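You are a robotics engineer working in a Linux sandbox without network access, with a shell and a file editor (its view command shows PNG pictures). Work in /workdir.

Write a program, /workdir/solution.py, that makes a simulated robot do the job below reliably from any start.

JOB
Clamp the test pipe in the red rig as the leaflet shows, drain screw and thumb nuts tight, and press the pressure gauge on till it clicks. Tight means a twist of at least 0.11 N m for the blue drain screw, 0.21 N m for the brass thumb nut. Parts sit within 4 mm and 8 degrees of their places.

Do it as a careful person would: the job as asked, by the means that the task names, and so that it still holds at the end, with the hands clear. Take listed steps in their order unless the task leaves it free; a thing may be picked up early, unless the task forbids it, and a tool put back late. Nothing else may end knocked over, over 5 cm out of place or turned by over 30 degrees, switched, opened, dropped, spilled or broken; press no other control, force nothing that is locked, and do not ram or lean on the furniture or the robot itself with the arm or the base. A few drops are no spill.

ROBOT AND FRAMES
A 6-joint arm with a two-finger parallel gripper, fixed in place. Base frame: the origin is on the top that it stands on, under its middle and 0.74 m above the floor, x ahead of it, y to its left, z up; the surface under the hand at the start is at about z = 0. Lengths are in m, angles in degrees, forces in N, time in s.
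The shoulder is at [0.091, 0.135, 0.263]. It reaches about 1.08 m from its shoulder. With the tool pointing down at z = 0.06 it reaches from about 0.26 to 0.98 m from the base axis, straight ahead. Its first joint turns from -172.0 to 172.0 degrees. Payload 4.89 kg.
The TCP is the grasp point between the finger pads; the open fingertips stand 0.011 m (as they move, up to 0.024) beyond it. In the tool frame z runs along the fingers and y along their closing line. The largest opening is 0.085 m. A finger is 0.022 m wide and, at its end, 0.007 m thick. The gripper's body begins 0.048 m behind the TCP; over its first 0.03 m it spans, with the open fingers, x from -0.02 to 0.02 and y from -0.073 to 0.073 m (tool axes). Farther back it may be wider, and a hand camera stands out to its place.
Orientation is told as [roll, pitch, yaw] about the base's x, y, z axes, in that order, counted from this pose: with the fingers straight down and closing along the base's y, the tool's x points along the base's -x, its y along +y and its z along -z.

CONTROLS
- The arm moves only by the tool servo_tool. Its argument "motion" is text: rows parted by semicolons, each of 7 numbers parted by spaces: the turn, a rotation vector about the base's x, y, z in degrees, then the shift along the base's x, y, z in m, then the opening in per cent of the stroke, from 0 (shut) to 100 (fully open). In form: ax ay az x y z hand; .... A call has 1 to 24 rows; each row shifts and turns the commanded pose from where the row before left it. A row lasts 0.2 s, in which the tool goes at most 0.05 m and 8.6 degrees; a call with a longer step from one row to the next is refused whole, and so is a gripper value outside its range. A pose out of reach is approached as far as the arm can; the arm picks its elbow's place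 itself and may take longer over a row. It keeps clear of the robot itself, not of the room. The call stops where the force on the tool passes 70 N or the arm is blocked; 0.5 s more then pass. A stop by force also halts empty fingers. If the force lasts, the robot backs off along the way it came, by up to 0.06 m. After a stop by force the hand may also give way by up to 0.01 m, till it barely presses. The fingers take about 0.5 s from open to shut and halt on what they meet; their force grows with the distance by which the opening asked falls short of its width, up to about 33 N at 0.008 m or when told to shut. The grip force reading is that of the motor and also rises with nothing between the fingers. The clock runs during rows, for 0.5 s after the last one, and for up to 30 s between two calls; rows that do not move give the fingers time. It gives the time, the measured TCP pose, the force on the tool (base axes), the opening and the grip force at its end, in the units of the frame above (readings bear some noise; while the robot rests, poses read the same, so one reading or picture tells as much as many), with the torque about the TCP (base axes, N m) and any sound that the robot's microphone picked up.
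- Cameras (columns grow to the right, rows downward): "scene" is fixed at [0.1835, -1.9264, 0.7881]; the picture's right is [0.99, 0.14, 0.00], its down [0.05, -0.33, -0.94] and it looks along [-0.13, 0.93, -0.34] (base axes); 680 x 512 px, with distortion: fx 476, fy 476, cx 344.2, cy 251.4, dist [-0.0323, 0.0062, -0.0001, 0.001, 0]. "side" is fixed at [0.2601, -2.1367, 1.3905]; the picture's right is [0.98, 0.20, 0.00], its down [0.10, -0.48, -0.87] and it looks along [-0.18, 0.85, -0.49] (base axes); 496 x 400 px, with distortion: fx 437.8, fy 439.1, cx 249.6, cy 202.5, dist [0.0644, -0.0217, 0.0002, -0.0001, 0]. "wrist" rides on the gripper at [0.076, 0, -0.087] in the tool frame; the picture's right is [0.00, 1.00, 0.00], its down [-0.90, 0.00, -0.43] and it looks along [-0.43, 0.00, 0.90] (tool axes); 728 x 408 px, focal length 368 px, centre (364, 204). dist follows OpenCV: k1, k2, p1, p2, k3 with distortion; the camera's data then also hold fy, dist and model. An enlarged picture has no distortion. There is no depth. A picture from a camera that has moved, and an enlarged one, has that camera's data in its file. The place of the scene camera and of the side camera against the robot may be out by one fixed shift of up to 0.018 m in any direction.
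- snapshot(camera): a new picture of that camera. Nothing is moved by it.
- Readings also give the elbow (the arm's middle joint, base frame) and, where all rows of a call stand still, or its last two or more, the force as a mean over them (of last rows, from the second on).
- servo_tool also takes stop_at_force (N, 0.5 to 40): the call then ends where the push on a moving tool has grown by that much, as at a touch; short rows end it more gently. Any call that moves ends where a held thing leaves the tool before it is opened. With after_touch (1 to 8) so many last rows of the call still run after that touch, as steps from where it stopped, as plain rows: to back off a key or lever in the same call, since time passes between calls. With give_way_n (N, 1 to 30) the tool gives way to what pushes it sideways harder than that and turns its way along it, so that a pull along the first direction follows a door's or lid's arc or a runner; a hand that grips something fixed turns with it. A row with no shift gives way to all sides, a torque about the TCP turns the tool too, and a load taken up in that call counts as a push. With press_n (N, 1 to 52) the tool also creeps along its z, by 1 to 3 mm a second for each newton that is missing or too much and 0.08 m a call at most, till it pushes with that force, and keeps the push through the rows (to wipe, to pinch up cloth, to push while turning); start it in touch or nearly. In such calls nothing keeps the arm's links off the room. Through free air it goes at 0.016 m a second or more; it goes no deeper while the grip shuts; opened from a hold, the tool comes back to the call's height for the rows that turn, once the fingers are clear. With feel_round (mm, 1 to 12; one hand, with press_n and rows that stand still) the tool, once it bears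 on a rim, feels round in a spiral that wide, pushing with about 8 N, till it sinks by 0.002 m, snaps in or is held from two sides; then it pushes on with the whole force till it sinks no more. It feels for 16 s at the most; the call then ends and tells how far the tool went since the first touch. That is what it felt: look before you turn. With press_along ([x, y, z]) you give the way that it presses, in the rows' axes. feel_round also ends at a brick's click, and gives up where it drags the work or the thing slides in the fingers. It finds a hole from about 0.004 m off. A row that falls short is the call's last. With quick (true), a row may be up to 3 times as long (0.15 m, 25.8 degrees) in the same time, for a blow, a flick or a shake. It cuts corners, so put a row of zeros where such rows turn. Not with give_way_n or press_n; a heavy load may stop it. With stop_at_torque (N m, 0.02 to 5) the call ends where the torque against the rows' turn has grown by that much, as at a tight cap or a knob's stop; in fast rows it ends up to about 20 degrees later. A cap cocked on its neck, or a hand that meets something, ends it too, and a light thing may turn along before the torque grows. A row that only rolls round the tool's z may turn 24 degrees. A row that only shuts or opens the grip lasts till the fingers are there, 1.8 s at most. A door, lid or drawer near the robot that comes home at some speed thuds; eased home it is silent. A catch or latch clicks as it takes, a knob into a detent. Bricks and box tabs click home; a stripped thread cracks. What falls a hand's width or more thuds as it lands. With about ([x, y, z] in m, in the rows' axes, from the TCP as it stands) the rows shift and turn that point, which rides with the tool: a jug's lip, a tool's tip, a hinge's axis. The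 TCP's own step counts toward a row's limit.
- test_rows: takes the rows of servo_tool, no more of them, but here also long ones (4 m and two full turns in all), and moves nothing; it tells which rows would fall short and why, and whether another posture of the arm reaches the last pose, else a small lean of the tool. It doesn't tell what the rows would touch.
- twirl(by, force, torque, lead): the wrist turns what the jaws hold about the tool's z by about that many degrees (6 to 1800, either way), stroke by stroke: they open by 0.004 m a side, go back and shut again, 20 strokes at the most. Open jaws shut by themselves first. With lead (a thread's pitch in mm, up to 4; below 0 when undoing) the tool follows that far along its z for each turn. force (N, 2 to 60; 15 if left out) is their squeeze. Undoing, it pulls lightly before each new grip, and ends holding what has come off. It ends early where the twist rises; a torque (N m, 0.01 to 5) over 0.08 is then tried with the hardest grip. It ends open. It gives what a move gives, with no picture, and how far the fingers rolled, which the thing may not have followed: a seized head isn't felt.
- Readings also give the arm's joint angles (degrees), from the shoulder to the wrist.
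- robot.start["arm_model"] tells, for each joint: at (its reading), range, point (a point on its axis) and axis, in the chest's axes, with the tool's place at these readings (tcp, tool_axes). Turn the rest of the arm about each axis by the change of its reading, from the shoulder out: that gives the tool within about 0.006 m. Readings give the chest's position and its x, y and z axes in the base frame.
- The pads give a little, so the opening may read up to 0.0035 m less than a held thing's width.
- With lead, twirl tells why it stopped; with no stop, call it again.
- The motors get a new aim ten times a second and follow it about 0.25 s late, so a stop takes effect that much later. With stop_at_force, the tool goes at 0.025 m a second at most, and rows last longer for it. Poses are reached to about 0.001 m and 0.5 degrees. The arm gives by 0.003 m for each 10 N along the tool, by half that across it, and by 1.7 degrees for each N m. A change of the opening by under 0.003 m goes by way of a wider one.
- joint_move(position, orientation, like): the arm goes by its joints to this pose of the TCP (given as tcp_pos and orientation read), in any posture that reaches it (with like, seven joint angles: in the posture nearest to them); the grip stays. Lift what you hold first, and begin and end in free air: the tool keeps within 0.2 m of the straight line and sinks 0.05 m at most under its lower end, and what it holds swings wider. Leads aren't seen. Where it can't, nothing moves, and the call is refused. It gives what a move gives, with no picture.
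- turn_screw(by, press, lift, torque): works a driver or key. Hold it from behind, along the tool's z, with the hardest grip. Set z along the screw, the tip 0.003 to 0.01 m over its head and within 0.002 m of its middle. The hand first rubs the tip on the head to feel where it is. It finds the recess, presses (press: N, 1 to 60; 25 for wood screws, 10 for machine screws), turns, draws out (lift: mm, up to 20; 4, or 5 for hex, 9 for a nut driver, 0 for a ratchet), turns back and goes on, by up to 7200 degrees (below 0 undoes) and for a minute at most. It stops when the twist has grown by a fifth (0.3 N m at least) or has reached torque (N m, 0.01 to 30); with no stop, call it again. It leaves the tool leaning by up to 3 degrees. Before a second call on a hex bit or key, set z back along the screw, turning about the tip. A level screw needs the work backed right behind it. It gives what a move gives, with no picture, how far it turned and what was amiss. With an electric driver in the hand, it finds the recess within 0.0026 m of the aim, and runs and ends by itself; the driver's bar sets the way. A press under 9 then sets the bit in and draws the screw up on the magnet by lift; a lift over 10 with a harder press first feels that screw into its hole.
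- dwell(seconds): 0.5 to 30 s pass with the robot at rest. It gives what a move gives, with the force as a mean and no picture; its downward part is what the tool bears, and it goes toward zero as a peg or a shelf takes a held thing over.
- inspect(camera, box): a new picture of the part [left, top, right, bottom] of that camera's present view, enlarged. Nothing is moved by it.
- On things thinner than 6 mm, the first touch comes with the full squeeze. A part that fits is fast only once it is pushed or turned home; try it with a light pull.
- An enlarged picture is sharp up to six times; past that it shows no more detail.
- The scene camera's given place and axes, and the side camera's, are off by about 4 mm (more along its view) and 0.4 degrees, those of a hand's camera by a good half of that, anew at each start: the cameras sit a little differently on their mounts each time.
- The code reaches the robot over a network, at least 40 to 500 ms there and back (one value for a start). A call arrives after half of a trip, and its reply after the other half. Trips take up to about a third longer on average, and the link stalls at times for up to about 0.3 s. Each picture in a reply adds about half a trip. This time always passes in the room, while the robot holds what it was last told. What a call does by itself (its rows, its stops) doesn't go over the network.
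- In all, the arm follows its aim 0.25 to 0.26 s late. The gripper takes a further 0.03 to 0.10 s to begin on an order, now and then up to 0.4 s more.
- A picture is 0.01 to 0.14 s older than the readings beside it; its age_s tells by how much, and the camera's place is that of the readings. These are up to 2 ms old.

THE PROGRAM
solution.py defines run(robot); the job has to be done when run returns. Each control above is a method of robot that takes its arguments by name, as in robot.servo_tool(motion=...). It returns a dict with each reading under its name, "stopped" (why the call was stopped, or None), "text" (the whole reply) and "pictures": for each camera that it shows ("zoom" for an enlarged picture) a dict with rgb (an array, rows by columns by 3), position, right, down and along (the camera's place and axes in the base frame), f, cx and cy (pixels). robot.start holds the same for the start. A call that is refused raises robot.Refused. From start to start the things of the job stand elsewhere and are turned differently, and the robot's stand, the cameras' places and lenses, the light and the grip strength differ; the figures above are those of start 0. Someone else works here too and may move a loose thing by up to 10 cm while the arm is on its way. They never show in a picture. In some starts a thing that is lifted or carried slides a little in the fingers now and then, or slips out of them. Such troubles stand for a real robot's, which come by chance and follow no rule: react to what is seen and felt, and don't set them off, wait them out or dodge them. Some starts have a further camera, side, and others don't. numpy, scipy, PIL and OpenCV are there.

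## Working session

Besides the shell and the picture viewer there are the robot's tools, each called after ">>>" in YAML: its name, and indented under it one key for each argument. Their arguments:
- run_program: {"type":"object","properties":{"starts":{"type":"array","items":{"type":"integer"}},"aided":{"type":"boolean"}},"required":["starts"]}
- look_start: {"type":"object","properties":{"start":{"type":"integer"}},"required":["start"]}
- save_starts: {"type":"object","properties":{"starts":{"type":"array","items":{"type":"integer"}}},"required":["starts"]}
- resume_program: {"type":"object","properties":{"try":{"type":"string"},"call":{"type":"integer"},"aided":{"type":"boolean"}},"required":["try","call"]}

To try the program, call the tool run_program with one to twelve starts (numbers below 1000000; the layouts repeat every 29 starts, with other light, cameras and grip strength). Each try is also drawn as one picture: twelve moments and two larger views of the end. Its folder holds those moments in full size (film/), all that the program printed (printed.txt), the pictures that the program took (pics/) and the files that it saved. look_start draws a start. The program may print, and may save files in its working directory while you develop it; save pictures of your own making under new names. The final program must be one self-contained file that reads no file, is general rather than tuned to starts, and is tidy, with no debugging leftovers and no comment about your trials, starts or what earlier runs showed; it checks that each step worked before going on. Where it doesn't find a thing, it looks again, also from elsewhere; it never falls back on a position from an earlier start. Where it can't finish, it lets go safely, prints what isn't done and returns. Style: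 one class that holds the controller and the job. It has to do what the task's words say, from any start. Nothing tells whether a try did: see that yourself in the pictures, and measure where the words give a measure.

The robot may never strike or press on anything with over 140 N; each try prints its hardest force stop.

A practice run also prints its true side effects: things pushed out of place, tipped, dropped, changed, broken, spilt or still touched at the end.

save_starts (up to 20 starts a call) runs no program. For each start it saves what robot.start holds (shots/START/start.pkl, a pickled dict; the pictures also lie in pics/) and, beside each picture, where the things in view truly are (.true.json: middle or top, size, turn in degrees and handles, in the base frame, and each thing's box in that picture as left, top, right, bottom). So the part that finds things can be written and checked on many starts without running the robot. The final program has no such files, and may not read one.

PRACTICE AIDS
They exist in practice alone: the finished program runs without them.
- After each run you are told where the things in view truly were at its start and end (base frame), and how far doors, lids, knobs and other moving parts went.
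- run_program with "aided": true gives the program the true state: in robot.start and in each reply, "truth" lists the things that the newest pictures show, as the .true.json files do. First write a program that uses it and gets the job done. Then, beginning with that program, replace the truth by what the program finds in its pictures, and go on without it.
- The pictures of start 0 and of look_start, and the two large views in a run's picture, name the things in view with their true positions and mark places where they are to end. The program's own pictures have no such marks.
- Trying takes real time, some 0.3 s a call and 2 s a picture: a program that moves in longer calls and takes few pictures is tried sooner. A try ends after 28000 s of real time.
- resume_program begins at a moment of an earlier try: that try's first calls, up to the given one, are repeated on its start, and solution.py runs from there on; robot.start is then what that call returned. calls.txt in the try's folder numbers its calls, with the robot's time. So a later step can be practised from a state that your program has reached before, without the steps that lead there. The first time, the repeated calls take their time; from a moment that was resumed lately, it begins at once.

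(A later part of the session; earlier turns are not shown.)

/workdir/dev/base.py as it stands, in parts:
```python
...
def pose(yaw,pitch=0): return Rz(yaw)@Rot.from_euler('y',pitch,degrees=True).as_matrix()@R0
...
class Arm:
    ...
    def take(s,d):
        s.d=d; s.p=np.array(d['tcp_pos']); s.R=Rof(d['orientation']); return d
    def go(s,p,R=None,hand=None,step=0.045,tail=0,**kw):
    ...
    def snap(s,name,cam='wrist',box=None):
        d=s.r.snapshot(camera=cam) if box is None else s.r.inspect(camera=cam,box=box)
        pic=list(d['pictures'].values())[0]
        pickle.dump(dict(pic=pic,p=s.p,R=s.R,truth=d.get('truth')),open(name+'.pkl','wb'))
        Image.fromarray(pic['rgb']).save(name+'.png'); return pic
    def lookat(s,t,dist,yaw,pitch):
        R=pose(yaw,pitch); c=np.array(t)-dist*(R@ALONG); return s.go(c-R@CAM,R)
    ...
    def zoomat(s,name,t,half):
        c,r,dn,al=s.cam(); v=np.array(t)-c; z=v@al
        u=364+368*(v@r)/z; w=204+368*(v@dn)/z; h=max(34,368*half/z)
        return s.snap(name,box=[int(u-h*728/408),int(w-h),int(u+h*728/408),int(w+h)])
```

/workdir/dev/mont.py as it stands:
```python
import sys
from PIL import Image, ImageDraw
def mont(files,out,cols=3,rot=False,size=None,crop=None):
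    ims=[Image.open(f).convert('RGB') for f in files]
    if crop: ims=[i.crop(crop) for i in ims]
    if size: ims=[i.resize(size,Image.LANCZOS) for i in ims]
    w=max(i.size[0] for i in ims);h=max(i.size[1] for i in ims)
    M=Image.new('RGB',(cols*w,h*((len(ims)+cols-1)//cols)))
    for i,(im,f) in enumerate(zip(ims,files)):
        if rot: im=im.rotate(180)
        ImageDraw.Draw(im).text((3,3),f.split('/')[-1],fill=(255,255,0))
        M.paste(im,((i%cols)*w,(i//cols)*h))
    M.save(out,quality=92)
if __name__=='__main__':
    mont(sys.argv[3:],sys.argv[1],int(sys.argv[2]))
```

View /workdir/view/leaf.jpg

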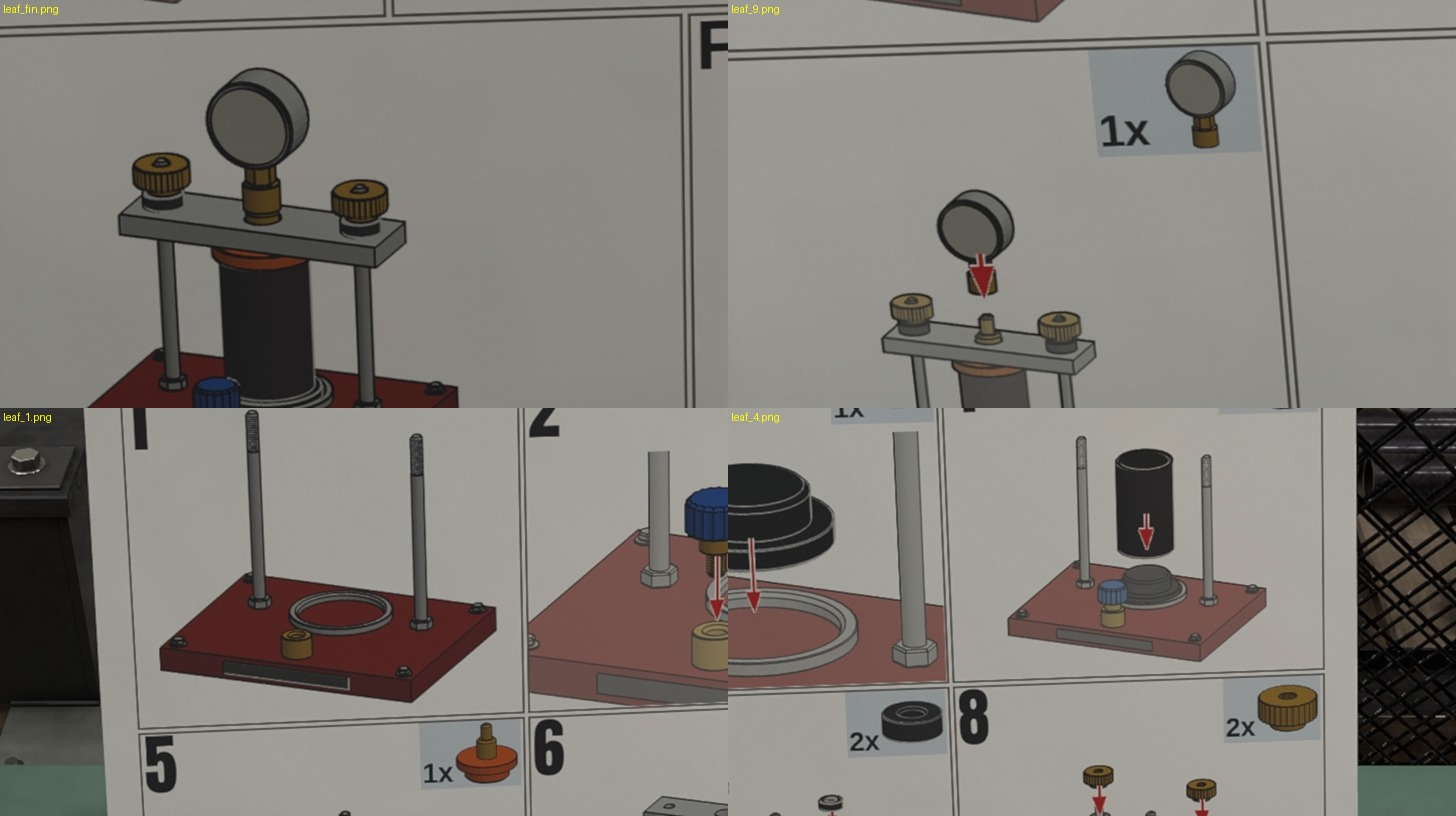

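View /workdir/view/top.jpg

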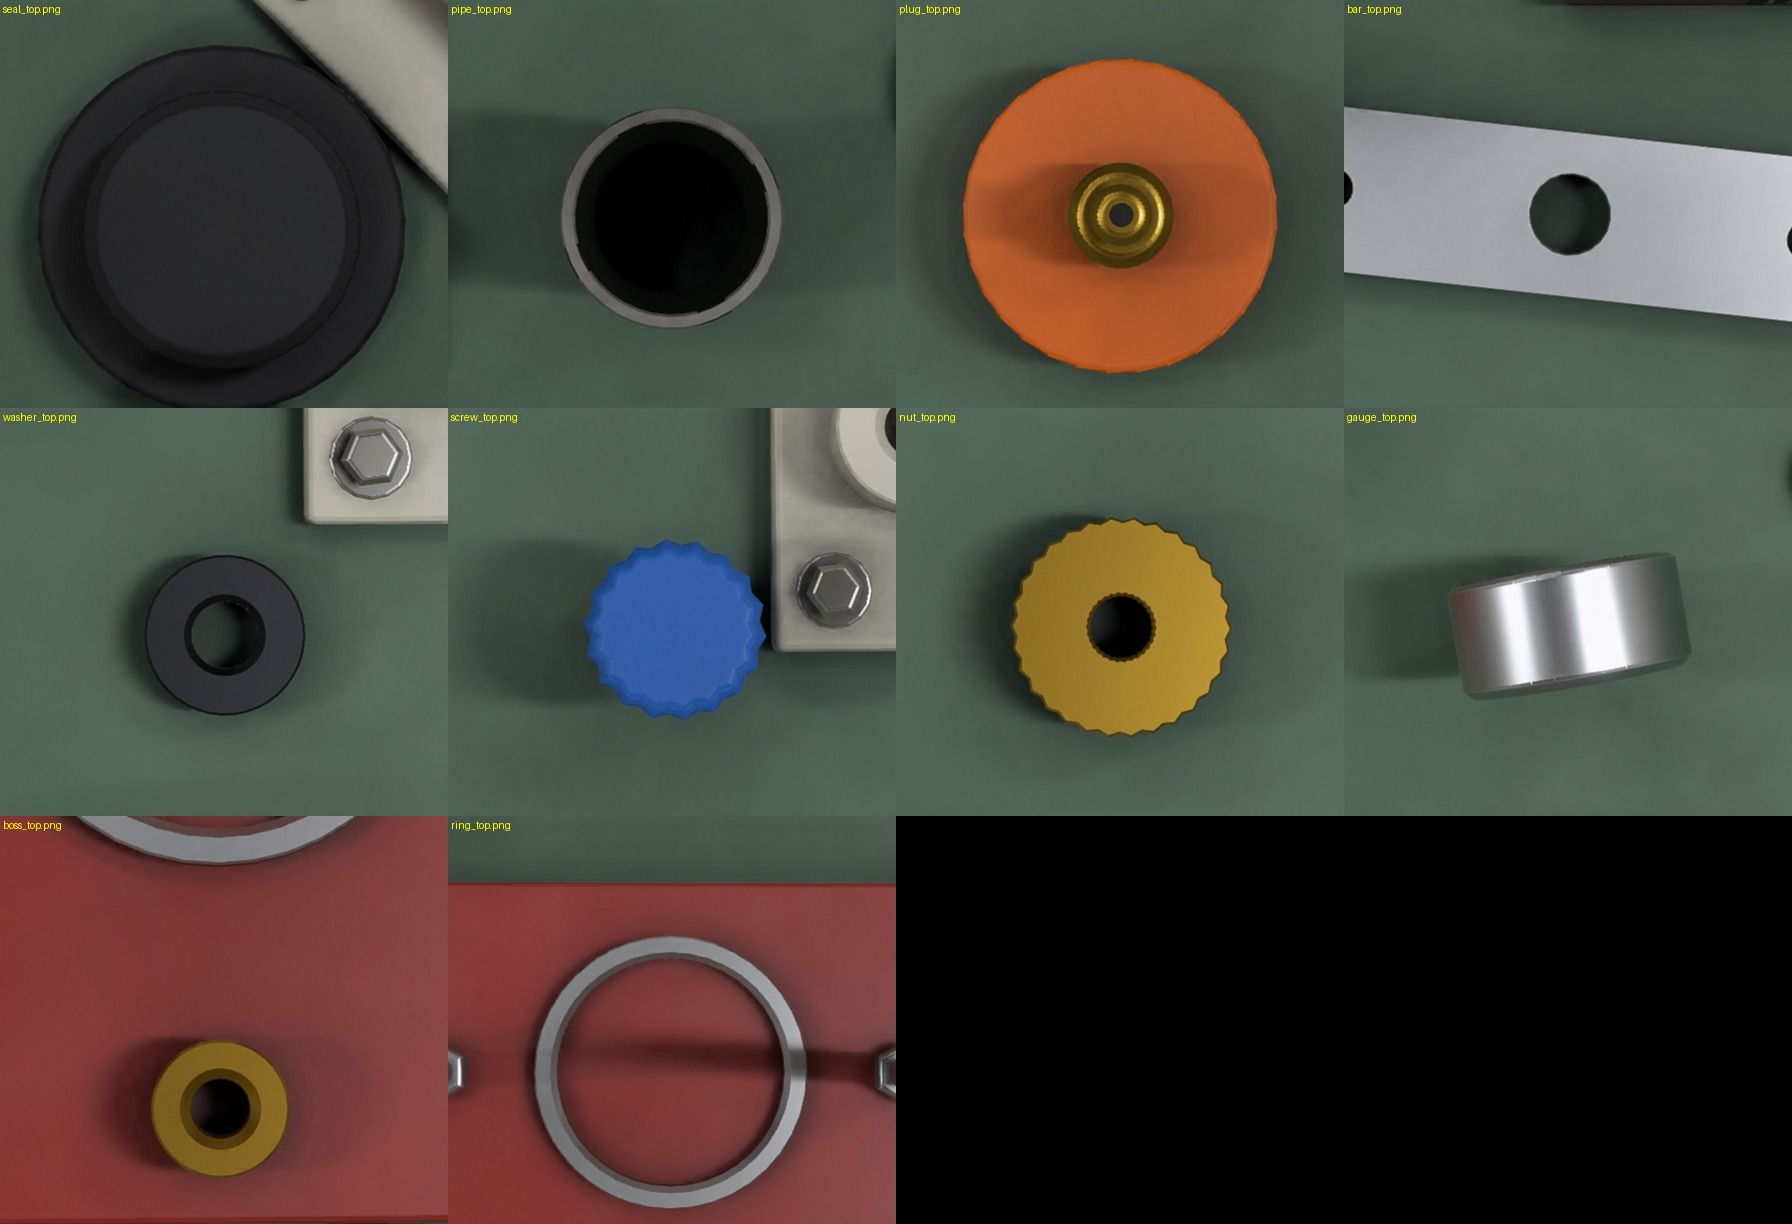

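View /workdir/view/side.jpg

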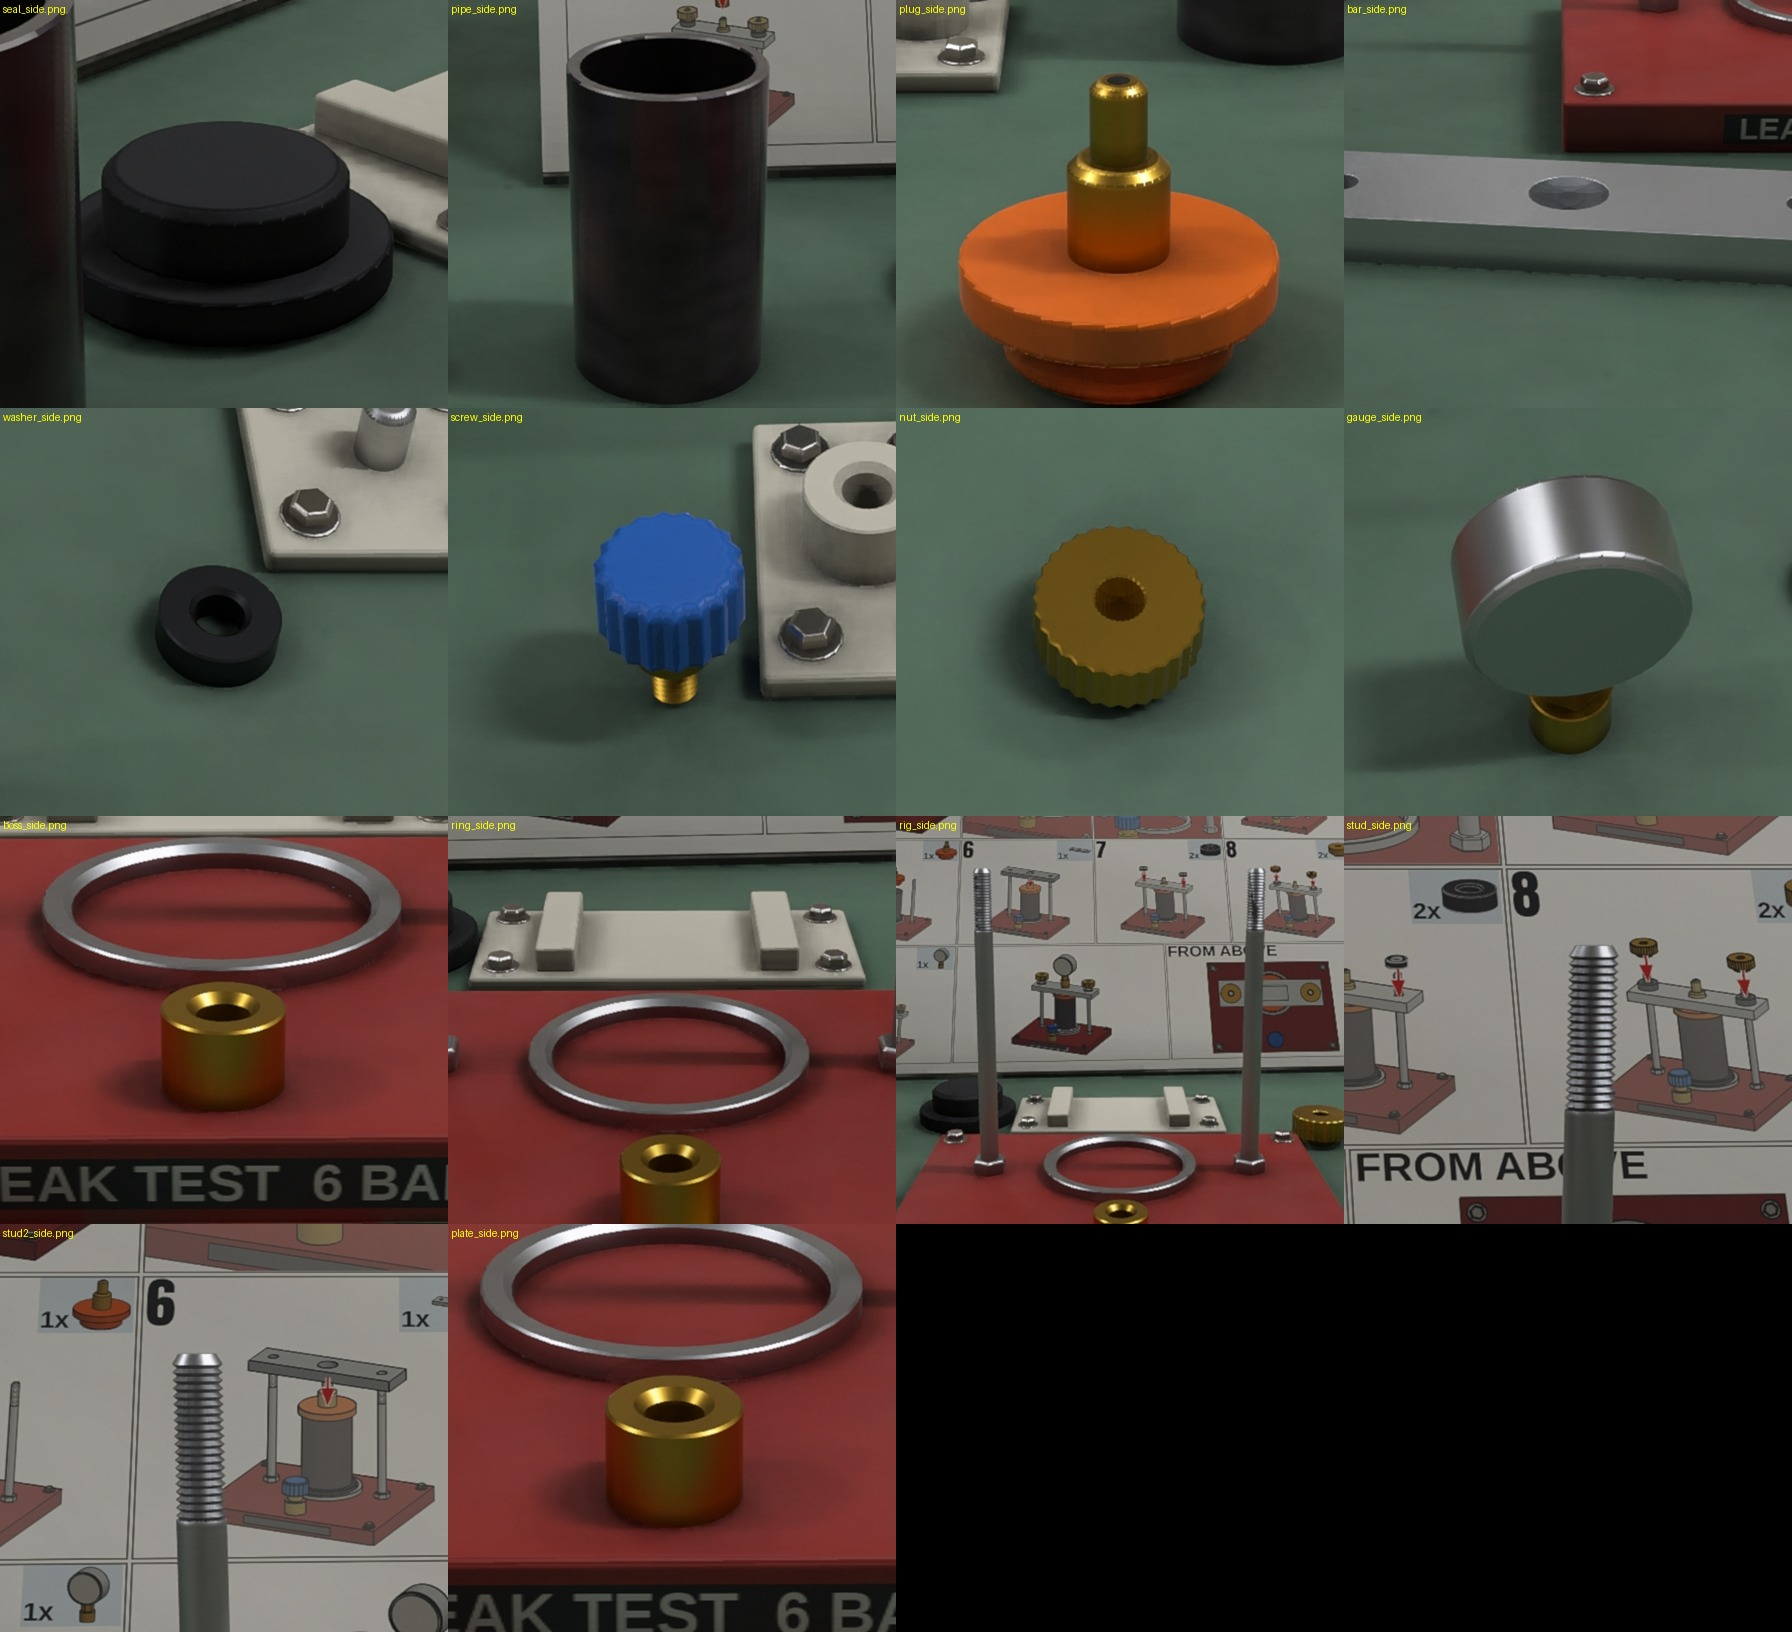

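```bash
cd /workdir; cat dev/base.py > solution.py; cat >> solution.py <<'E'
def run(robot):
    a=Arm(robot)
    sc=robot.start['pictures']['scene']
    a.go([0.5,-0.2,0.42],pose(0))
    P=np.array([0.75,-0.5,0.62])
    v=P-sc['position']; head=np.degrees(np.arctan2(v[1],v[0]))
    def shot(name):
        q=a.p+[0,0,0.1]-sc['position']; z=q@sc['along']
        u=sc['cx']+sc['f']*(q@sc['right'])/z; w=sc['cy']+sc['f']*(q@sc['down'])/z; h=sc['f']*0.15/z
        a.snap(name,'scene',[int(u-h*1.33),int(w-h),int(u+h*1.33),int(w+h)])
    for nm,yaw,hand in (('h_a100',head-180,100),('h_a40',head-180,40),('h_a0',head-180,0),('h_b',head-270,40),('h_c',head,40)):
        if nm=='h_c': a.go(P,pose(head-180))
        d=a.go(P,pose(yaw),hand,tail=5); print(nm,d['text']); shot(nm)
    a.go(P,pose(0))
    T=[0.62,-0.48,0]
    a.go([T[0],T[1],0.06],pose(0),100)
    for hand in (100,80,60,45,30,15,0):
        d=a.go([T[0],T[1],0.032],pose(0),hand,tail=4)
        w=d['grip_width']; f0=d['force']
        d=a.go([T[0],T[1],0.0],pose(0),hand,step=0.002,stop_at_force=4)
        print(hand,w,f0,d['tcp_pos'],d['force'],d['stopped'])
        d=a.take(robot.dwell(seconds=0.5)); print('   ',d['tcp_pos'],d['force'])
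        a.go([T[0],T[1],0.04],pose(0),hand)
    a.go([T[0],T[1],0.3],pose(0),100)
    i=0
    for yaw,pitch,dist in ((0,25,.33),(60,10,.35),(120,25,.33),(-60,10,.35),(-120,25,.33),(-180,0,.4),(-90,-20,.4),(0,-25,.4),(90,-25,.4),(90,40,.4)):
        if yaw==-60: a.go([0.52,-0.32,0.3],pose(30))
        a.go([0.52,-0.32,0.32],pose(yaw))
        d=a.lookat([0.52,-0.32,0.06],dist,yaw,pitch); print(d['tcp_pos'],d['orientation'],d['joint angles'])
        a.zoomat('cal%d'%i,[0.52,-0.32,0.06],0.11); i+=1
E
```

```text
(no output)
```

>>> run_program:
  starts: [3]

```text
start 3: the program crashed; ended at 6 s after 3 calls; force stops 0; side effects: none; picture: runs/006_start3/film.png
truly, at the start (base frame, m): black seal middle [0.432, -0.194, 0.01], turned -109.0 degrees; test pipe middle [0.337, -0.229, 0.04], turned -156.0 degrees; orange plug middle [0.297, -0.398, 0.026], turned -106.0 degrees; clamp bar middle [0.431, -0.451, 0.006], turned 174.0 degrees; black washer middle [0.741, -0.209, 0.004], turned -132.0 degrees; black washer middle [0.799, -0.33, 0.004], turned -102.0 degrees; blue drain screw middle [0.215, -0.269, 0.017], turned 125.0 degrees; brass thumb nut middle [0.629, -0.232, 0.008], turned -2.0 degrees; brass thumb nut middle [0.855, -0.214, 0.008], turned 29.0 degrees; pressure gauge middle [0.728, -0.367, 0.039], turned -171.0 degrees; leaflet middle [0.501, -0.014, 0.133], turned 3.0 degrees
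truly, at the end (base frame, m): black seal middle [0.432, -0.194, 0.01], turned -109.0 degrees; test pipe middle [0.337, -0.229, 0.04], turned -156.0 degrees; orange plug middle [0.297, -0.398, 0.026], turned -106.0 degrees; clamp bar middle [0.431, -0.451, 0.006], turned 174.0 degrees; black washer middle [0.741, -0.209, 0.004], turned -132.0 degrees; black washer middle [0.799, -0.33, 0.004], turned -102.0 degrees; blue drain screw middle [0.215, -0.269, 0.017], turned 125.0 degrees; brass thumb nut middle [0.629, -0.232, 0.008], turned -2.0 degrees; brass thumb nut middle [0.855, -0.214, 0.008], turned 29.0 degrees; pressure gauge middle [0.728, -0.367, 0.039], turned -171.0 degrees
h_a100 t: 5.0
tcp_pos: [0.6711, -0.4038, 0.5543]
orientation: [-0.1, -0.3, -19.4]
force: [-0.1, -0.3, -0.1]
wrist_torque: [-0.01, 0.01, 0.03]
grip_width: 0.0855
gripper_force: 0.1
joint angles: [-44.0, 47.1, 0.0, 4.5, 52.0, 90.0, -24.6]
elbow: [0.2898, -0.2097, 0.5531]
out of reach, approached as far as the arm can: row 7 (row 7: joint 3 at its end (1 is at the shoulder); short by 0.01 m and 1.0 degrees)
joints allow a turn about the tool's z of: [200.0, -150.0]
chest position: [-0.0001, -0.0, 0.263]
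chest axes: [[1.0, 0.0, 0.0], [0.0, 1.0, 0.0], [0.0, 0.0, 1.0]]
Traceback (most recent call last):
  File "solution.py", line 48, in run
    d=a.go(P,pose(yaw),hand,tail=5); print(nm,d['text']); shot(nm)
                                                          ~~~~^^^^
  File "solution.py", line 45, in shot
    a.snap(name,'scene',[int(u-h*1.33),int(w-h),int(u+h*1.33),int(w+h)])
    ~~~~~~^^^^^^^^^^^^^^^^^^^^^^^^^^^^^^^^^^^^^^^^^^^^^^^^^^^^^^^^^^^^^^
  File "solution.py", line 24, in snap
    d=s.r.snapshot(camera=cam) if box is None else s.r.inspect(camera=cam,box=box)
                                                   ~~~~~~~~~~~^^^^^^^^^^^^^^^^^^^^
Refused: -59 is not a number from 0 to 512
```

```bash
cd /workdir; d=$(ls -d runs/*|tail -1); echo $d; grep -v -e chest -e elbow -e force: -e torque $d/printed.txt; python3 dev/mont.py view/hand.jpg 3 $d/h_*.png; python3 dev/mont.py view/cal.jpg 3 $d/cal?.png
```

```text
runs/006_start3
h_a100 t: 5.0
tcp_pos: [0.6711, -0.4038, 0.5543]
orientation: [-0.1, -0.3, -19.4]
grip_width: 0.0855
joint angles: [-44.0, 47.1, 0.0, 4.5, 52.0, 90.0, -24.6]
out of reach, approached as far as the arm can: row 7 (row 7: joint 3 at its end (1 is at the shoulder); short by 0.01 m and 1.0 degrees)
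joints allow a turn about the tool's z of: [200.0, -150.0]
Traceback (most recent call last):
  File "solution.py", line 48, in run
    d=a.go(P,pose(yaw),hand,tail=5); print(nm,d['text']); shot(nm)
                                                          ~~~~^^^^
  File "solution.py", line 45, in shot
    a.snap(name,'scene',[int(u-h*1.33),int(w-h),int(u+h*1.33),int(w+h)])
    ~~~~~~^^^^^^^^^^^^^^^^^^^^^^^^^^^^^^^^^^^^^^^^^^^^^^^^^^^^^^^^^^^^^^
  File "solution.py", line 24, in snap
    d=s.r.snapshot(camera=cam) if box is None else s.r.inspect(camera=cam,box=box)
                                                   ~~~~~~~~~~~^^^^^^^^^^^^^^^^^^^^
Refused: -59 is not a number from 0 to 512Traceback (most recent call last):
  File "/workdir/dev/mont.py", line 15, in <module>
    mont(sys.argv[3:],sys.argv[1],int(sys.argv[2]))
    ~~~~^^^^^^^^^^^^^^^^^^^^^^^^^^^^^^^^^^^^^^^^^^^
  File "/workdir/dev/mont.py", line 4, in mont
    ims=[Image.open(f).convert('RGB') for f in files]
         ~~~~~~~~~~^^^
    fp = builtins.open(filename, "rb")
FileNotFoundError: [Errno 2] No such file or directory: 'runs/006_start3/h_*.png'
Traceback (most recent call last):
  File "/workdir/dev/mont.py", line 15, in <module>
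    mont(sys.argv[3:],sys.argv[1],int(sys.argv[2]))
    ~~~~^^^^^^^^^^^^^^^^^^^^^^^^^^^^^^^^^^^^^^^^^^^
  File "/workdir/dev/mont.py", line 4, in mont
    ims=[Image.open(f).convert('RGB') for f in files]
         ~~~~~~~~~~^^^
FileNotFoundError: [Errno 2] No such file or directory: 'runs/006_start3/cal?.png'
```

```bash
cd /workdir; sed -i 's/P=np.array(\[0.75,-0.5,0.62\])/P=np.array([0.62,-0.53,0.3])/' solution.py
```

```text
(no output)
```

>>> run_program:
  starts: [3]

```text
start 3: the program crashed; ended at 127 s after 77 calls; force stops 0; side effects: none; picture: runs/007_start3/film.png
truly, at the start (base frame, m): black seal middle [0.432, -0.194, 0.01], turned -109.0 degrees; test pipe middle [0.337, -0.229, 0.04], turned -156.0 degrees; orange plug middle [0.297, -0.398, 0.026], turned -106.0 degrees; clamp bar middle [0.431, -0.451, 0.006], turned 174.0 degrees; black washer middle [0.741, -0.209, 0.004], turned -132.0 degrees; black washer middle [0.799, -0.33, 0.004], turned -102.0 degrees; blue drain screw middle [0.215, -0.269, 0.017], turned 125.0 degrees; brass thumb nut middle [0.629, -0.232, 0.008], turned -2.0 degrees; brass thumb nut middle [0.855, -0.214, 0.008], turned 29.0 degrees; pressure gauge middle [0.728, -0.367, 0.039], turned -171.0 degrees; leaflet middle [0.501, -0.014, 0.133], turned 3.0 degrees
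truly, at the end (base frame, m): black seal middle [0.432, -0.194, 0.01], turned -109.0 degrees; test pipe middle [0.337, -0.229, 0.04], turned -156.0 degrees; orange plug middle [0.297, -0.398, 0.026], turned -106.0 degrees; clamp bar middle [0.431, -0.451, 0.006], turned 174.0 degrees; black washer middle [0.741, -0.209, 0.004], turned -132.0 degrees; black washer middle [0.799, -0.33, 0.004], turned -102.0 degrees; blue drain screw middle [0.215, -0.269, 0.017], turned 125.0 degrees; brass thumb nut middle [0.629, -0.232, 0.008], turned -2.0 degrees; brass thumb nut middle [0.855, -0.214, 0.008], turned 29.0 degrees; pressure gauge middle [0.728, -0.367, 0.039], turned -171.0 degrees
: [[1.0, 0.0, 0.0], [0.0, 1.0, 0.0], [0.0, 0.0, 1.0]]
h_c t: 27.5
tcp_pos: [0.6191, -0.5308, 0.2997]
orientation: [0.0, -0.1, 158.8]
force: [0.0, -0.6, 0.2]
mean force: [-0.02, -0.28, -0.06]
wrist_torque: [-0.02, 0.0, -0.03]
grip_width: 0.0339
gripper_force: 0.0
joint angles: [-53.5, 39.5, 0.0, 57.6, 97.1, 90.1, 147.7]
elbow: [0.2271, -0.2135, 0.5917]
joints allow a turn about the tool's z of: [20.0, -320.0]
chest position: [-0.0001, -0.0, 0.263]
chest axes: [[1.0, 0.0, 0.0], [0.0, 1.0, 0.0], [0.0, 0.0, 1.0]]
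100 0.0851 [-0.2, 0.8, -0.7] [0.5504, -0.5567, 0.1896] [-0.6, -0.6, 0.2] None
    [0.5504, -0.5567, 0.1897] [0.2, -0.3, -0.8]
80 0.068 [0.4, -0.2, 0.0] [0.543, -0.5586, 0.1808] [-0.3, 0.3, 0.3] None
    [0.543, -0.5586, 0.1809] [0.0, -0.1, -0.6]
60 0.0511 [0.1, -0.2, -0.6] [0.5356, -0.5601, 0.1715] [0.5, -1.0, 0.7] None
    [0.5357, -0.56, 0.1715] [-1.1, -0.5, 0.0]
45 0.0379 [-0.2, 0.0, 0.6] [0.5292, -0.5608, 0.1626] [-0.2, -0.8, -0.4] None
    [0.5292, -0.5608, 0.1626] [0.6, 0.1, 0.8]
30 0.0259 [0.3, 0.0, 0.0] [0.5221, -0.5606, 0.1534] [-0.3, -0.4, -0.3] None
    [0.5221, -0.5606, 0.1534] [-0.1, 0.6, 0.4]
15 0.0133 [0.5, 0.4, 0.1] [0.5166, -0.5616, 0.1451] [-0.1, 0.0, 0.0] None
    [0.5166, -0.5616, 0.1451] [-0.5, 0.1, 0.4]
0 0.0002 [0.7, -0.4, 0.1] [0.5111, -0.5614, 0.1367] [0.3, -0.7, 0.7] None
    [0.5112, -0.5614, 0.1368] [-0.6, -0.3, 0.3]
[0.5076, -0.5596, 0.1392] [-21.6, -4.2, 115.2] [-69.3, 40.5, 0.0, 82.3, 116.8, 68.9, 175.2]
Traceback (most recent call last):
  File "solution.py", line 65, in run
    a.zoomat('cal%d'%i,[0.52,-0.32,0.06],0.11); i+=1
    ~~~~~~~~^^^^^^^^^^^^^^^^^^^^^^^^^^^^^^^^^^
  File "solution.py", line 35, in zoomat
    return s.snap(name,box=[int(u-h*728/408),int(w-h),int(u+h*728/408),int(w+h)])
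           ~~~~~~^^^^^^^^^^^^^^^^^^^^^^^^^^^^^^^^^^^^^^^^^^^^^^^^^^^^^^^^^^^^^^^^
  File "solution.py", line 24, in snap
    d=s.r.snapshot(camera=cam) if box is None else s.r.inspect(camera=cam,box=box)
                                                   ~~~~~~~~~~~^^^^^^^^^^^^^^^^^^^^
Refused: 518 is not a number from 0 to 408
```

```bash
cd /workdir; d=$(ls -d runs/*|tail -1); echo $d; python3 dev/mont.py view/hand.jpg 3 $d/h_*.png; python3 dev/mont.py view/cal.jpg 3 $d/cal?.png
```

```text
runs/007_start3Traceback (most recent call last):
  File "/workdir/dev/mont.py", line 15, in <module>
    mont(sys.argv[3:],sys.argv[1],int(sys.argv[2]))
    ~~~~^^^^^^^^^^^^^^^^^^^^^^^^^^^^^^^^^^^^^^^^^^^
  File "/workdir/dev/mont.py", line 4, in mont
    ims=[Image.open(f).convert('RGB') for f in files]
         ~~~~~~~~~~^^^
    fp = builtins.open(filename, "rb")
FileNotFoundError: [Errno 2] No such file or directory: 'runs/007_start3/cal?.png'
```

View /workdir/view/hand.jpg

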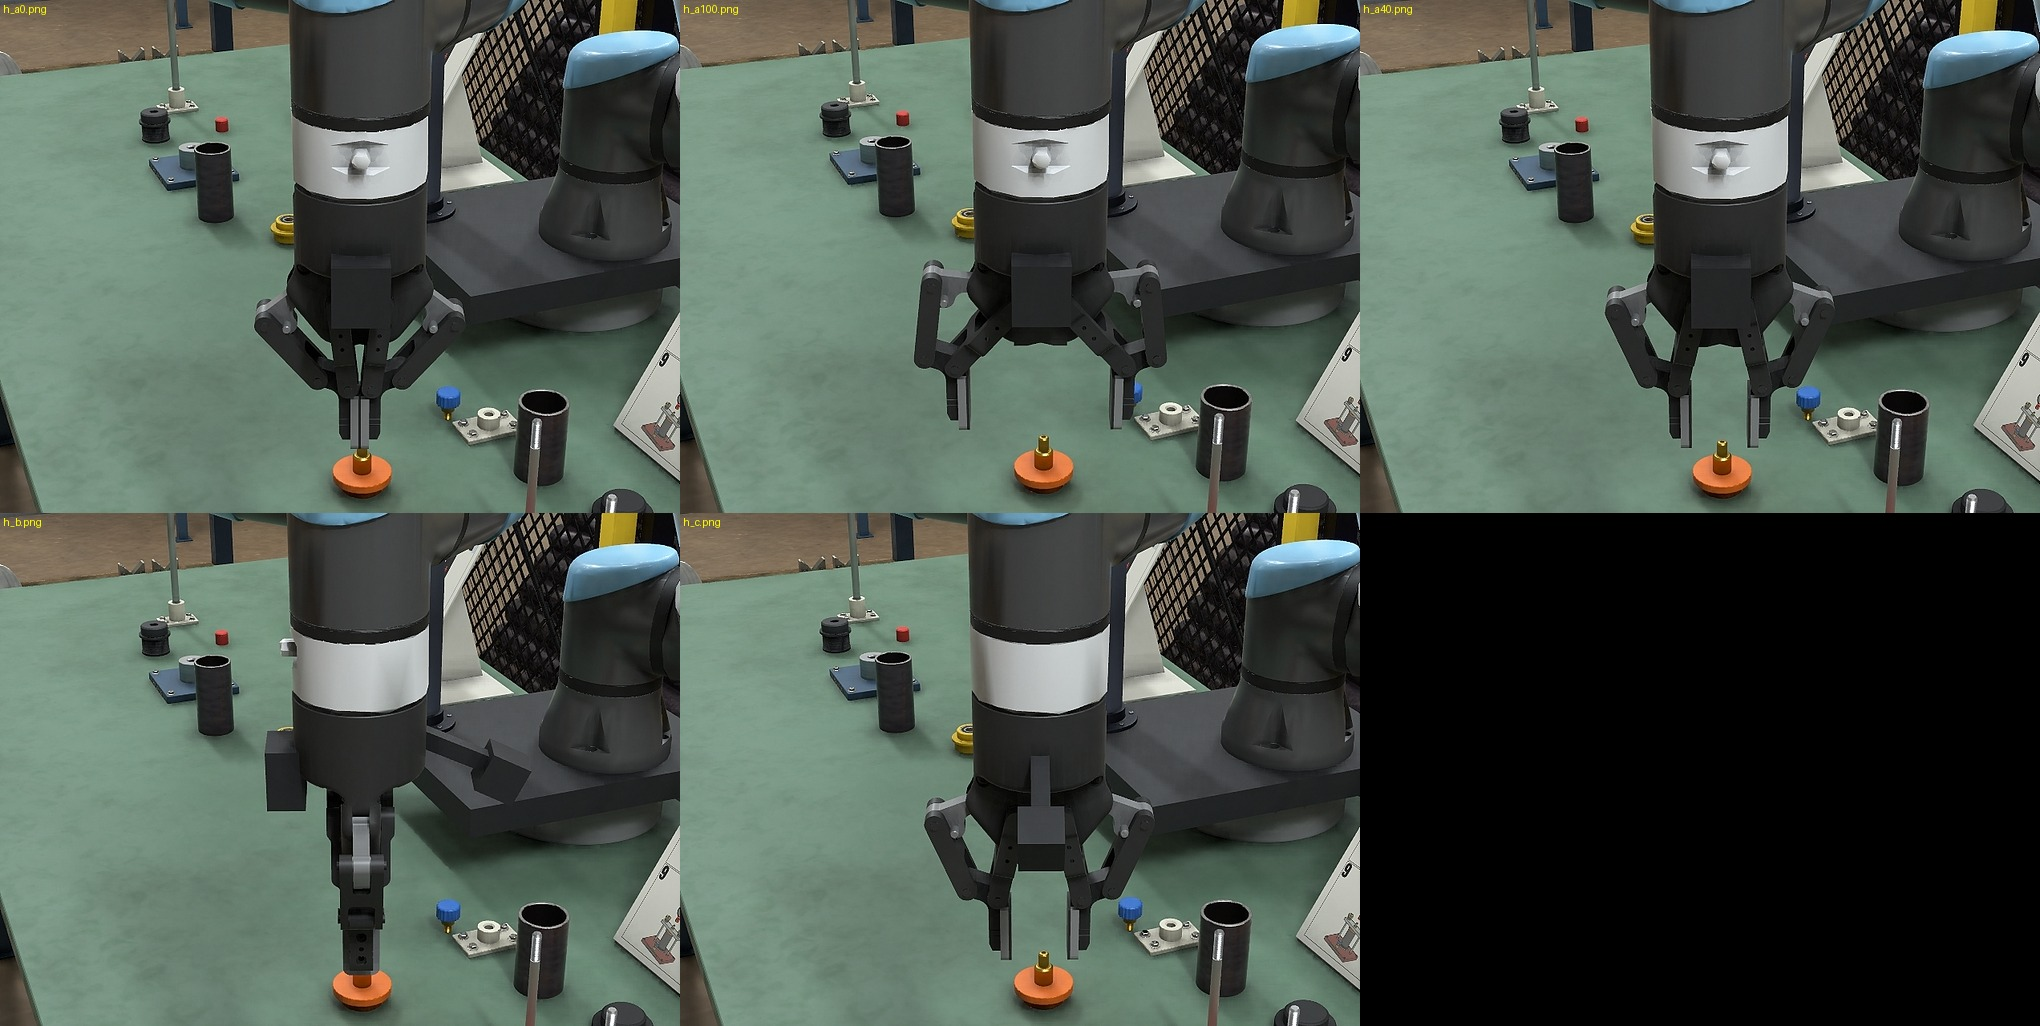

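```bash
cd /workdir/runs/007_start3; cat > /tmp/hm.py <<'E'
import pickle,numpy as np,cv2,sys
from PIL import Image
out=[]
for nm,ax,off in (('h_b',0,0),('h_a100',1,-0.012),('h_a40',1,-0.012),('h_a0',1,-0.012)):
    d=pickle.load(open(nm+'.pkl','rb')); P=d['pic']; p=d['p']; R=d['R']
    s=0.0003
    U,V=np.meshgrid(np.arange(-0.075,0.105,s) if ax==0 else np.arange(-0.085,0.085,s),np.arange(-0.2,0.04,s))
    X=p+U[...,None]*R[:,ax]+V[...,None]*R[:,2]+off*R[:,1-ax]-P['position']
    z=X@P['along']; u=P['cx']+P['f']*(X@P['right'])/z; v=P['cy']+P['f']*(X@P['down'])/z
    im=cv2.remap(P['rgb'],u.astype('f4'),v.astype('f4'),cv2.INTER_CUBIC)
    im=(255*(im/255.)**0.6).astype('u1')
    for k in range(-8,11):
        x=int((k*0.01-U[0,0])/s); cv2.line(im,(x,0),(x,2000),(255,255,0) if k%5==0 else (120,120,60),1); cv2.putText(im,str(k),(x,12),0,0.4,(255,0,0))
    for k in range(-20,4):
        y=int((k*0.01-V[0,0])/s); cv2.line(im,(0,y),(2000,y),(255,255,0) if k%5==0 else (120,120,60),1); cv2.putText(im,str(k),(0,y),0,0.4,(255,0,0))
    out.append(im)
Image.fromarray(np.hstack(out)).save('/workdir/view/hand.jpg',quality=92)
E
python3 /tmp/hm.py
```

```text
(no output)
```

View /workdir/view/hand.jpg

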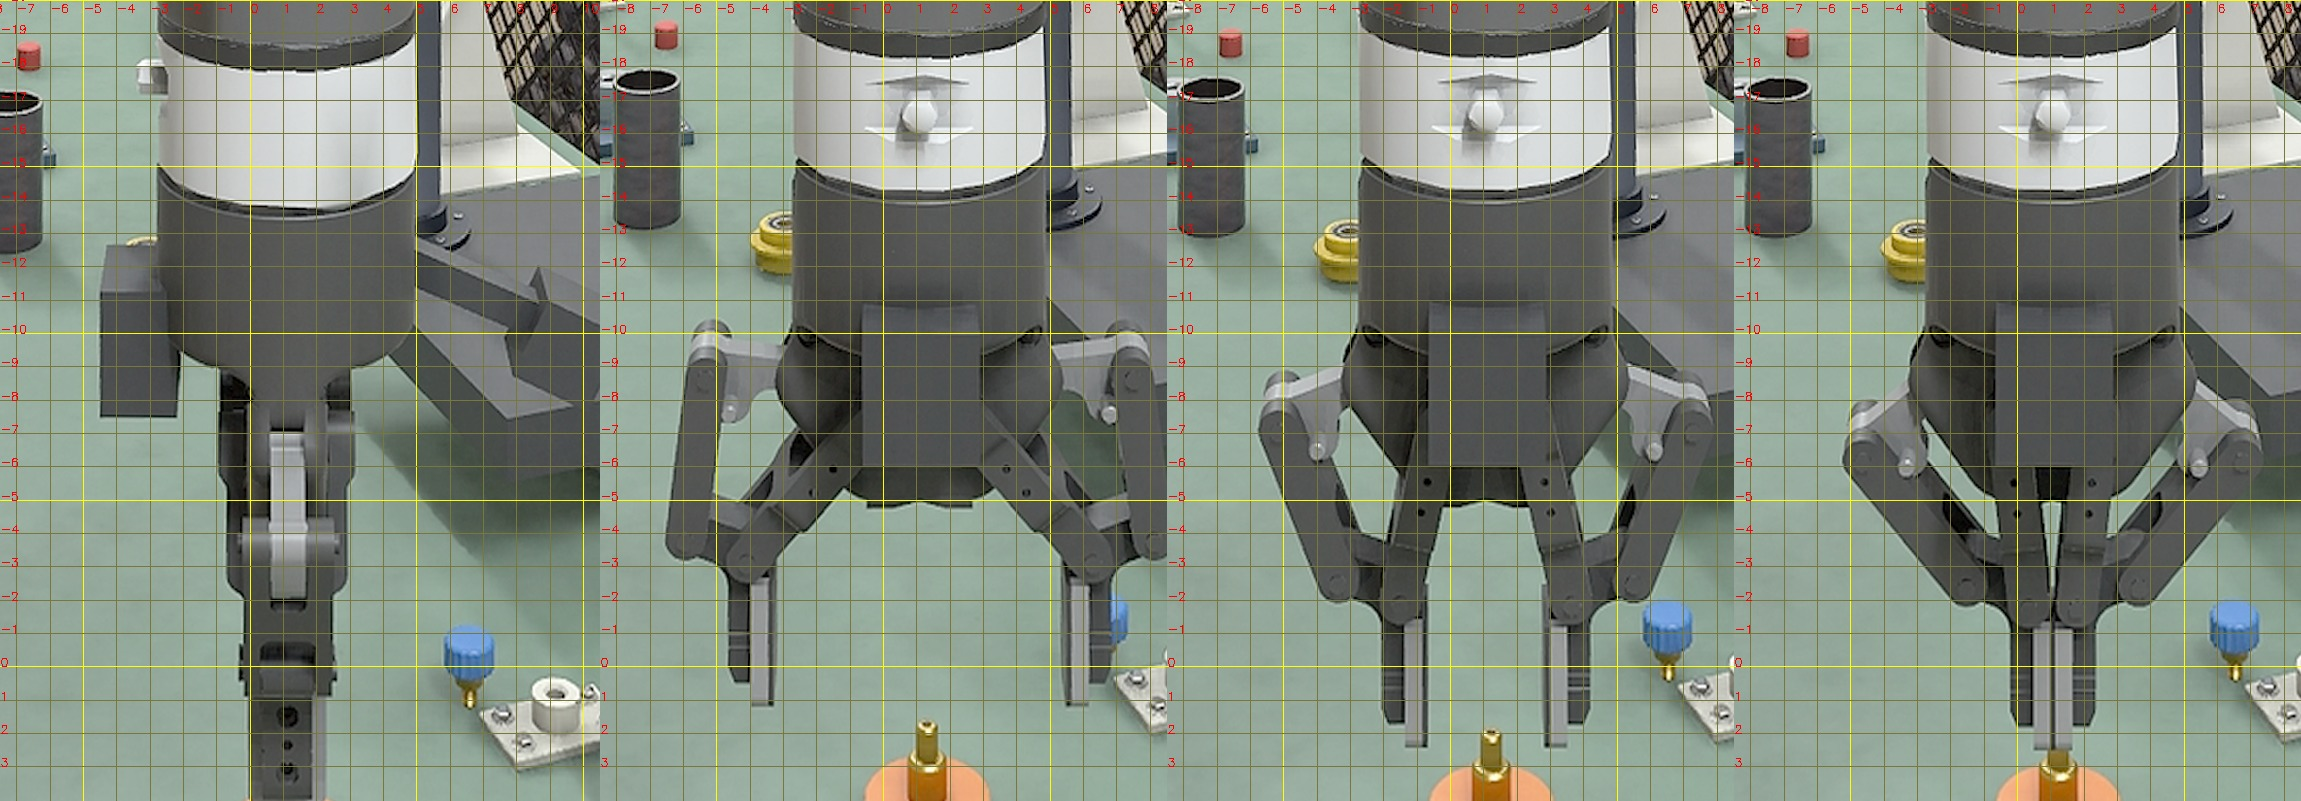

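```bash
cd /workdir; cat > /tmp/cp.py <<'E'
import pickle,numpy as np,glob
from scipy.spatial.transform import Rotation as Rot
np.set_printoptions(precision=4,suppress=True,linewidth=160)
def show(n,P,p,R):
    A=np.array([P['right'],P['down'],P['along']])
    print(n.ljust(14),R.T@(P['position']-p),(A@R)[0],(A@R)[2],P['f'],P['cx'],P['cy'],P['rgb'].shape, P.get('age_s'),[k for k in P if k not in 'rgb position right down along f cx cy age_s'.split()])
for f in sorted(glob.glob('runs/005_start3/*.pkl'))[:14]:
    d=pickle.load(open(f,'rb')); show(f.split('/')[-1],d['pic'],d['p'],d['R'])
for s in range(12):
    d=pickle.load(open(f'shots/{s}/start.pkl','rb'))
    show(str(s),d['pictures']['wrist'],np.array(d['tcp_pos']),Rot.from_euler('xyz',d['orientation'],degrees=True).as_matrix()@np.diag([-1.,1,-1]))
E
python3 /tmp/cp.py; python3 -c "import cv2,scipy,numpy;print(cv2.__version__,scipy.__version__,numpy.__version__)"
```

```text
bar_side.pkl   [ 0.0762  0.0007 -0.0868] [0.0012 1.     0.0014] [-0.4296 -0.0008  0.903 ] 1463.5 377.9 204.0 (408, 728, 3) 0.05 []
bar_top.pkl    [ 0.0761  0.0004 -0.0863] [0.0006 1.     0.0001] [-0.4306  0.0002  0.9026] 1228.5 364.0 204.0 (408, 728, 3) 0.049 []
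boss_side.pkl  [ 0.0769  0.0009 -0.0866] [-0.0004  1.      0.0011] [-0.4298 -0.0012  0.9029] 2207.3 373.0 216.0 (408, 728, 3) 0.037 []
boss_top.pkl   [ 0.0761  0.0002 -0.0864] [-0.001   1.      0.0023] [-0.4298 -0.0025  0.9029] 2044.4 366.8 206.8 (408, 728, 3) 0.041 []
gauge_side.pkl [ 0.0767  0.0006 -0.0867] [0.0002 1.     0.0008] [-0.4298 -0.0007  0.9029] 1643.1 370.7 554.6 (408, 728, 3) 0.03 []
gauge_top.pkl  [ 0.0761  0.0003 -0.0866] [-0.0006  1.      0.0021] [-0.4299 -0.0021  0.9029] 1352.2 365.8 213.2 (408, 728, 3) 0.042 []
leaf.pkl       [ 0.0766  0.0007 -0.0869] [0.0008 1.     0.0022] [-0.4282 -0.0018  0.9037] 367.9 364.0 204.0 (408, 728, 3) 0.049 []
leaf_1.pkl     [ 0.0771 -0.0001 -0.087 ] [ 0.0013  1.     -0.0046] [-0.4313  0.0046  0.9022] 1220.3 362.3 209.0 (408, 728, 3) 0.031 []
leaf_4.pkl     [ 0.0769  0.0008 -0.0864] [0.001  1.     0.0018] [-0.4299 -0.0012  0.9029] 1230.3 372.4 210.7 (408, 728, 3) 0.036 []
leaf_9.pkl     [ 0.0765  0.0007 -0.0868] [0.0009 1.     0.0021] [-0.428  -0.0015  0.9038] 1429.5 -504.5 256.5 (408, 728, 3) 0.038 []
leaf_fin.pkl   [ 0.0765  0.0007 -0.0868] [0.001  1.     0.0021] [-0.428  -0.0015  0.9038] 1429.5 253.3 256.5 (408, 728, 3) 0.03 []
nut_side.pkl   [ 0.0759  0.0005 -0.0872] [0.0007 1.     0.0011] [-0.4288 -0.0007  0.9034] 2195.2 435.6 800.7 (408, 728, 3) 0.027 []
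nut_top.pkl    [ 0.0762  0.0002 -0.0867] [-0.0015  1.      0.0003] [-0.4298 -0.0009  0.903 ] 2207.3 361.0 204.0 (408, 728, 3) 0.05 []
pipe_side.pkl  [ 0.0762  0.0008 -0.0871] [0.0001 1.     0.0022] [-0.4299 -0.0019  0.9028] 1463.5 370.0 212.0 (408, 728, 3) 0.053 []
0              [ 0.0759  0.0009 -0.0863] [0.0003 1.     0.0008] [-0.4301 -0.0005  0.9027] 367.9 364.0 204.0 (408, 728, 3) 0.034 []
1              [ 0.0764 -0.0005 -0.0866] [ 0.0011  1.     -0.0008] [-0.4321  0.0012  0.9018] 367.9 364.0 204.0 (408, 728, 3) 0.046 []
2              [ 0.0753  0.     -0.0865] [-0.0005  1.      0.0003] [-0.4302 -0.0005  0.9027] 367.9 364.0 204.0 (408, 728, 3) 0.045 []
3              [ 0.076  -0.0005 -0.0865] [-0.0001  1.      0.0011] [-0.4317 -0.0011  0.902 ] 367.9 364.0 204.0 (408, 728, 3) 0.039 []
4              [ 0.0749  0.     -0.0867] [-0.0009  1.     -0.0012] [-0.43    0.0008  0.9029] 367.9 364.0 204.0 (408, 728, 3) 0.037 []
5              [ 0.0752  0.0001 -0.0865] [-0.0016  1.     -0.0006] [-0.431  -0.0001  0.9024] 367.9 364.0 204.0 (408, 728, 3) 0.032 []
6              [ 0.0752 -0.0003 -0.0866] [-0.0018  1.      0.0008] [-0.4311 -0.0016  0.9023] 367.9 364.0 204.0 (408, 728, 3) 0.099 []
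7              [ 0.0752  0.0005 -0.0866] [0.0012 1.     0.0008] [-0.4302 -0.0002  0.9027] 367.9 364.0 204.0 (408, 728, 3) 0.105 []
8              [ 0.0753 -0.0005 -0.0864] [0.0003 1.     0.0005] [-0.4301 -0.0004  0.9027] 367.9 364.0 204.0 (408, 728, 3) 0.044 []
9              [ 0.0752 -0.0007 -0.0867] [0.0025 1.     0.0012] [-0.4297  0.      0.903 ] 367.9 364.0 204.0 (408, 728, 3) 0.038 []
10             [ 0.075   0.0001 -0.0866] [ 0.0021  1.     -0.0003] [-0.4302  0.0011  0.9028] 367.9 364.0 204.0 (408, 728, 3) 0.034 []
11             [ 0.0757  0.0009 -0.0868] [-0.0005  1.      0.0005] [-0.4307 -0.0006  0.9025] 367.9 364.0 204.0 (408, 728, 3) 0.104 []
4.12.0 1.16.1 2.3.5
```

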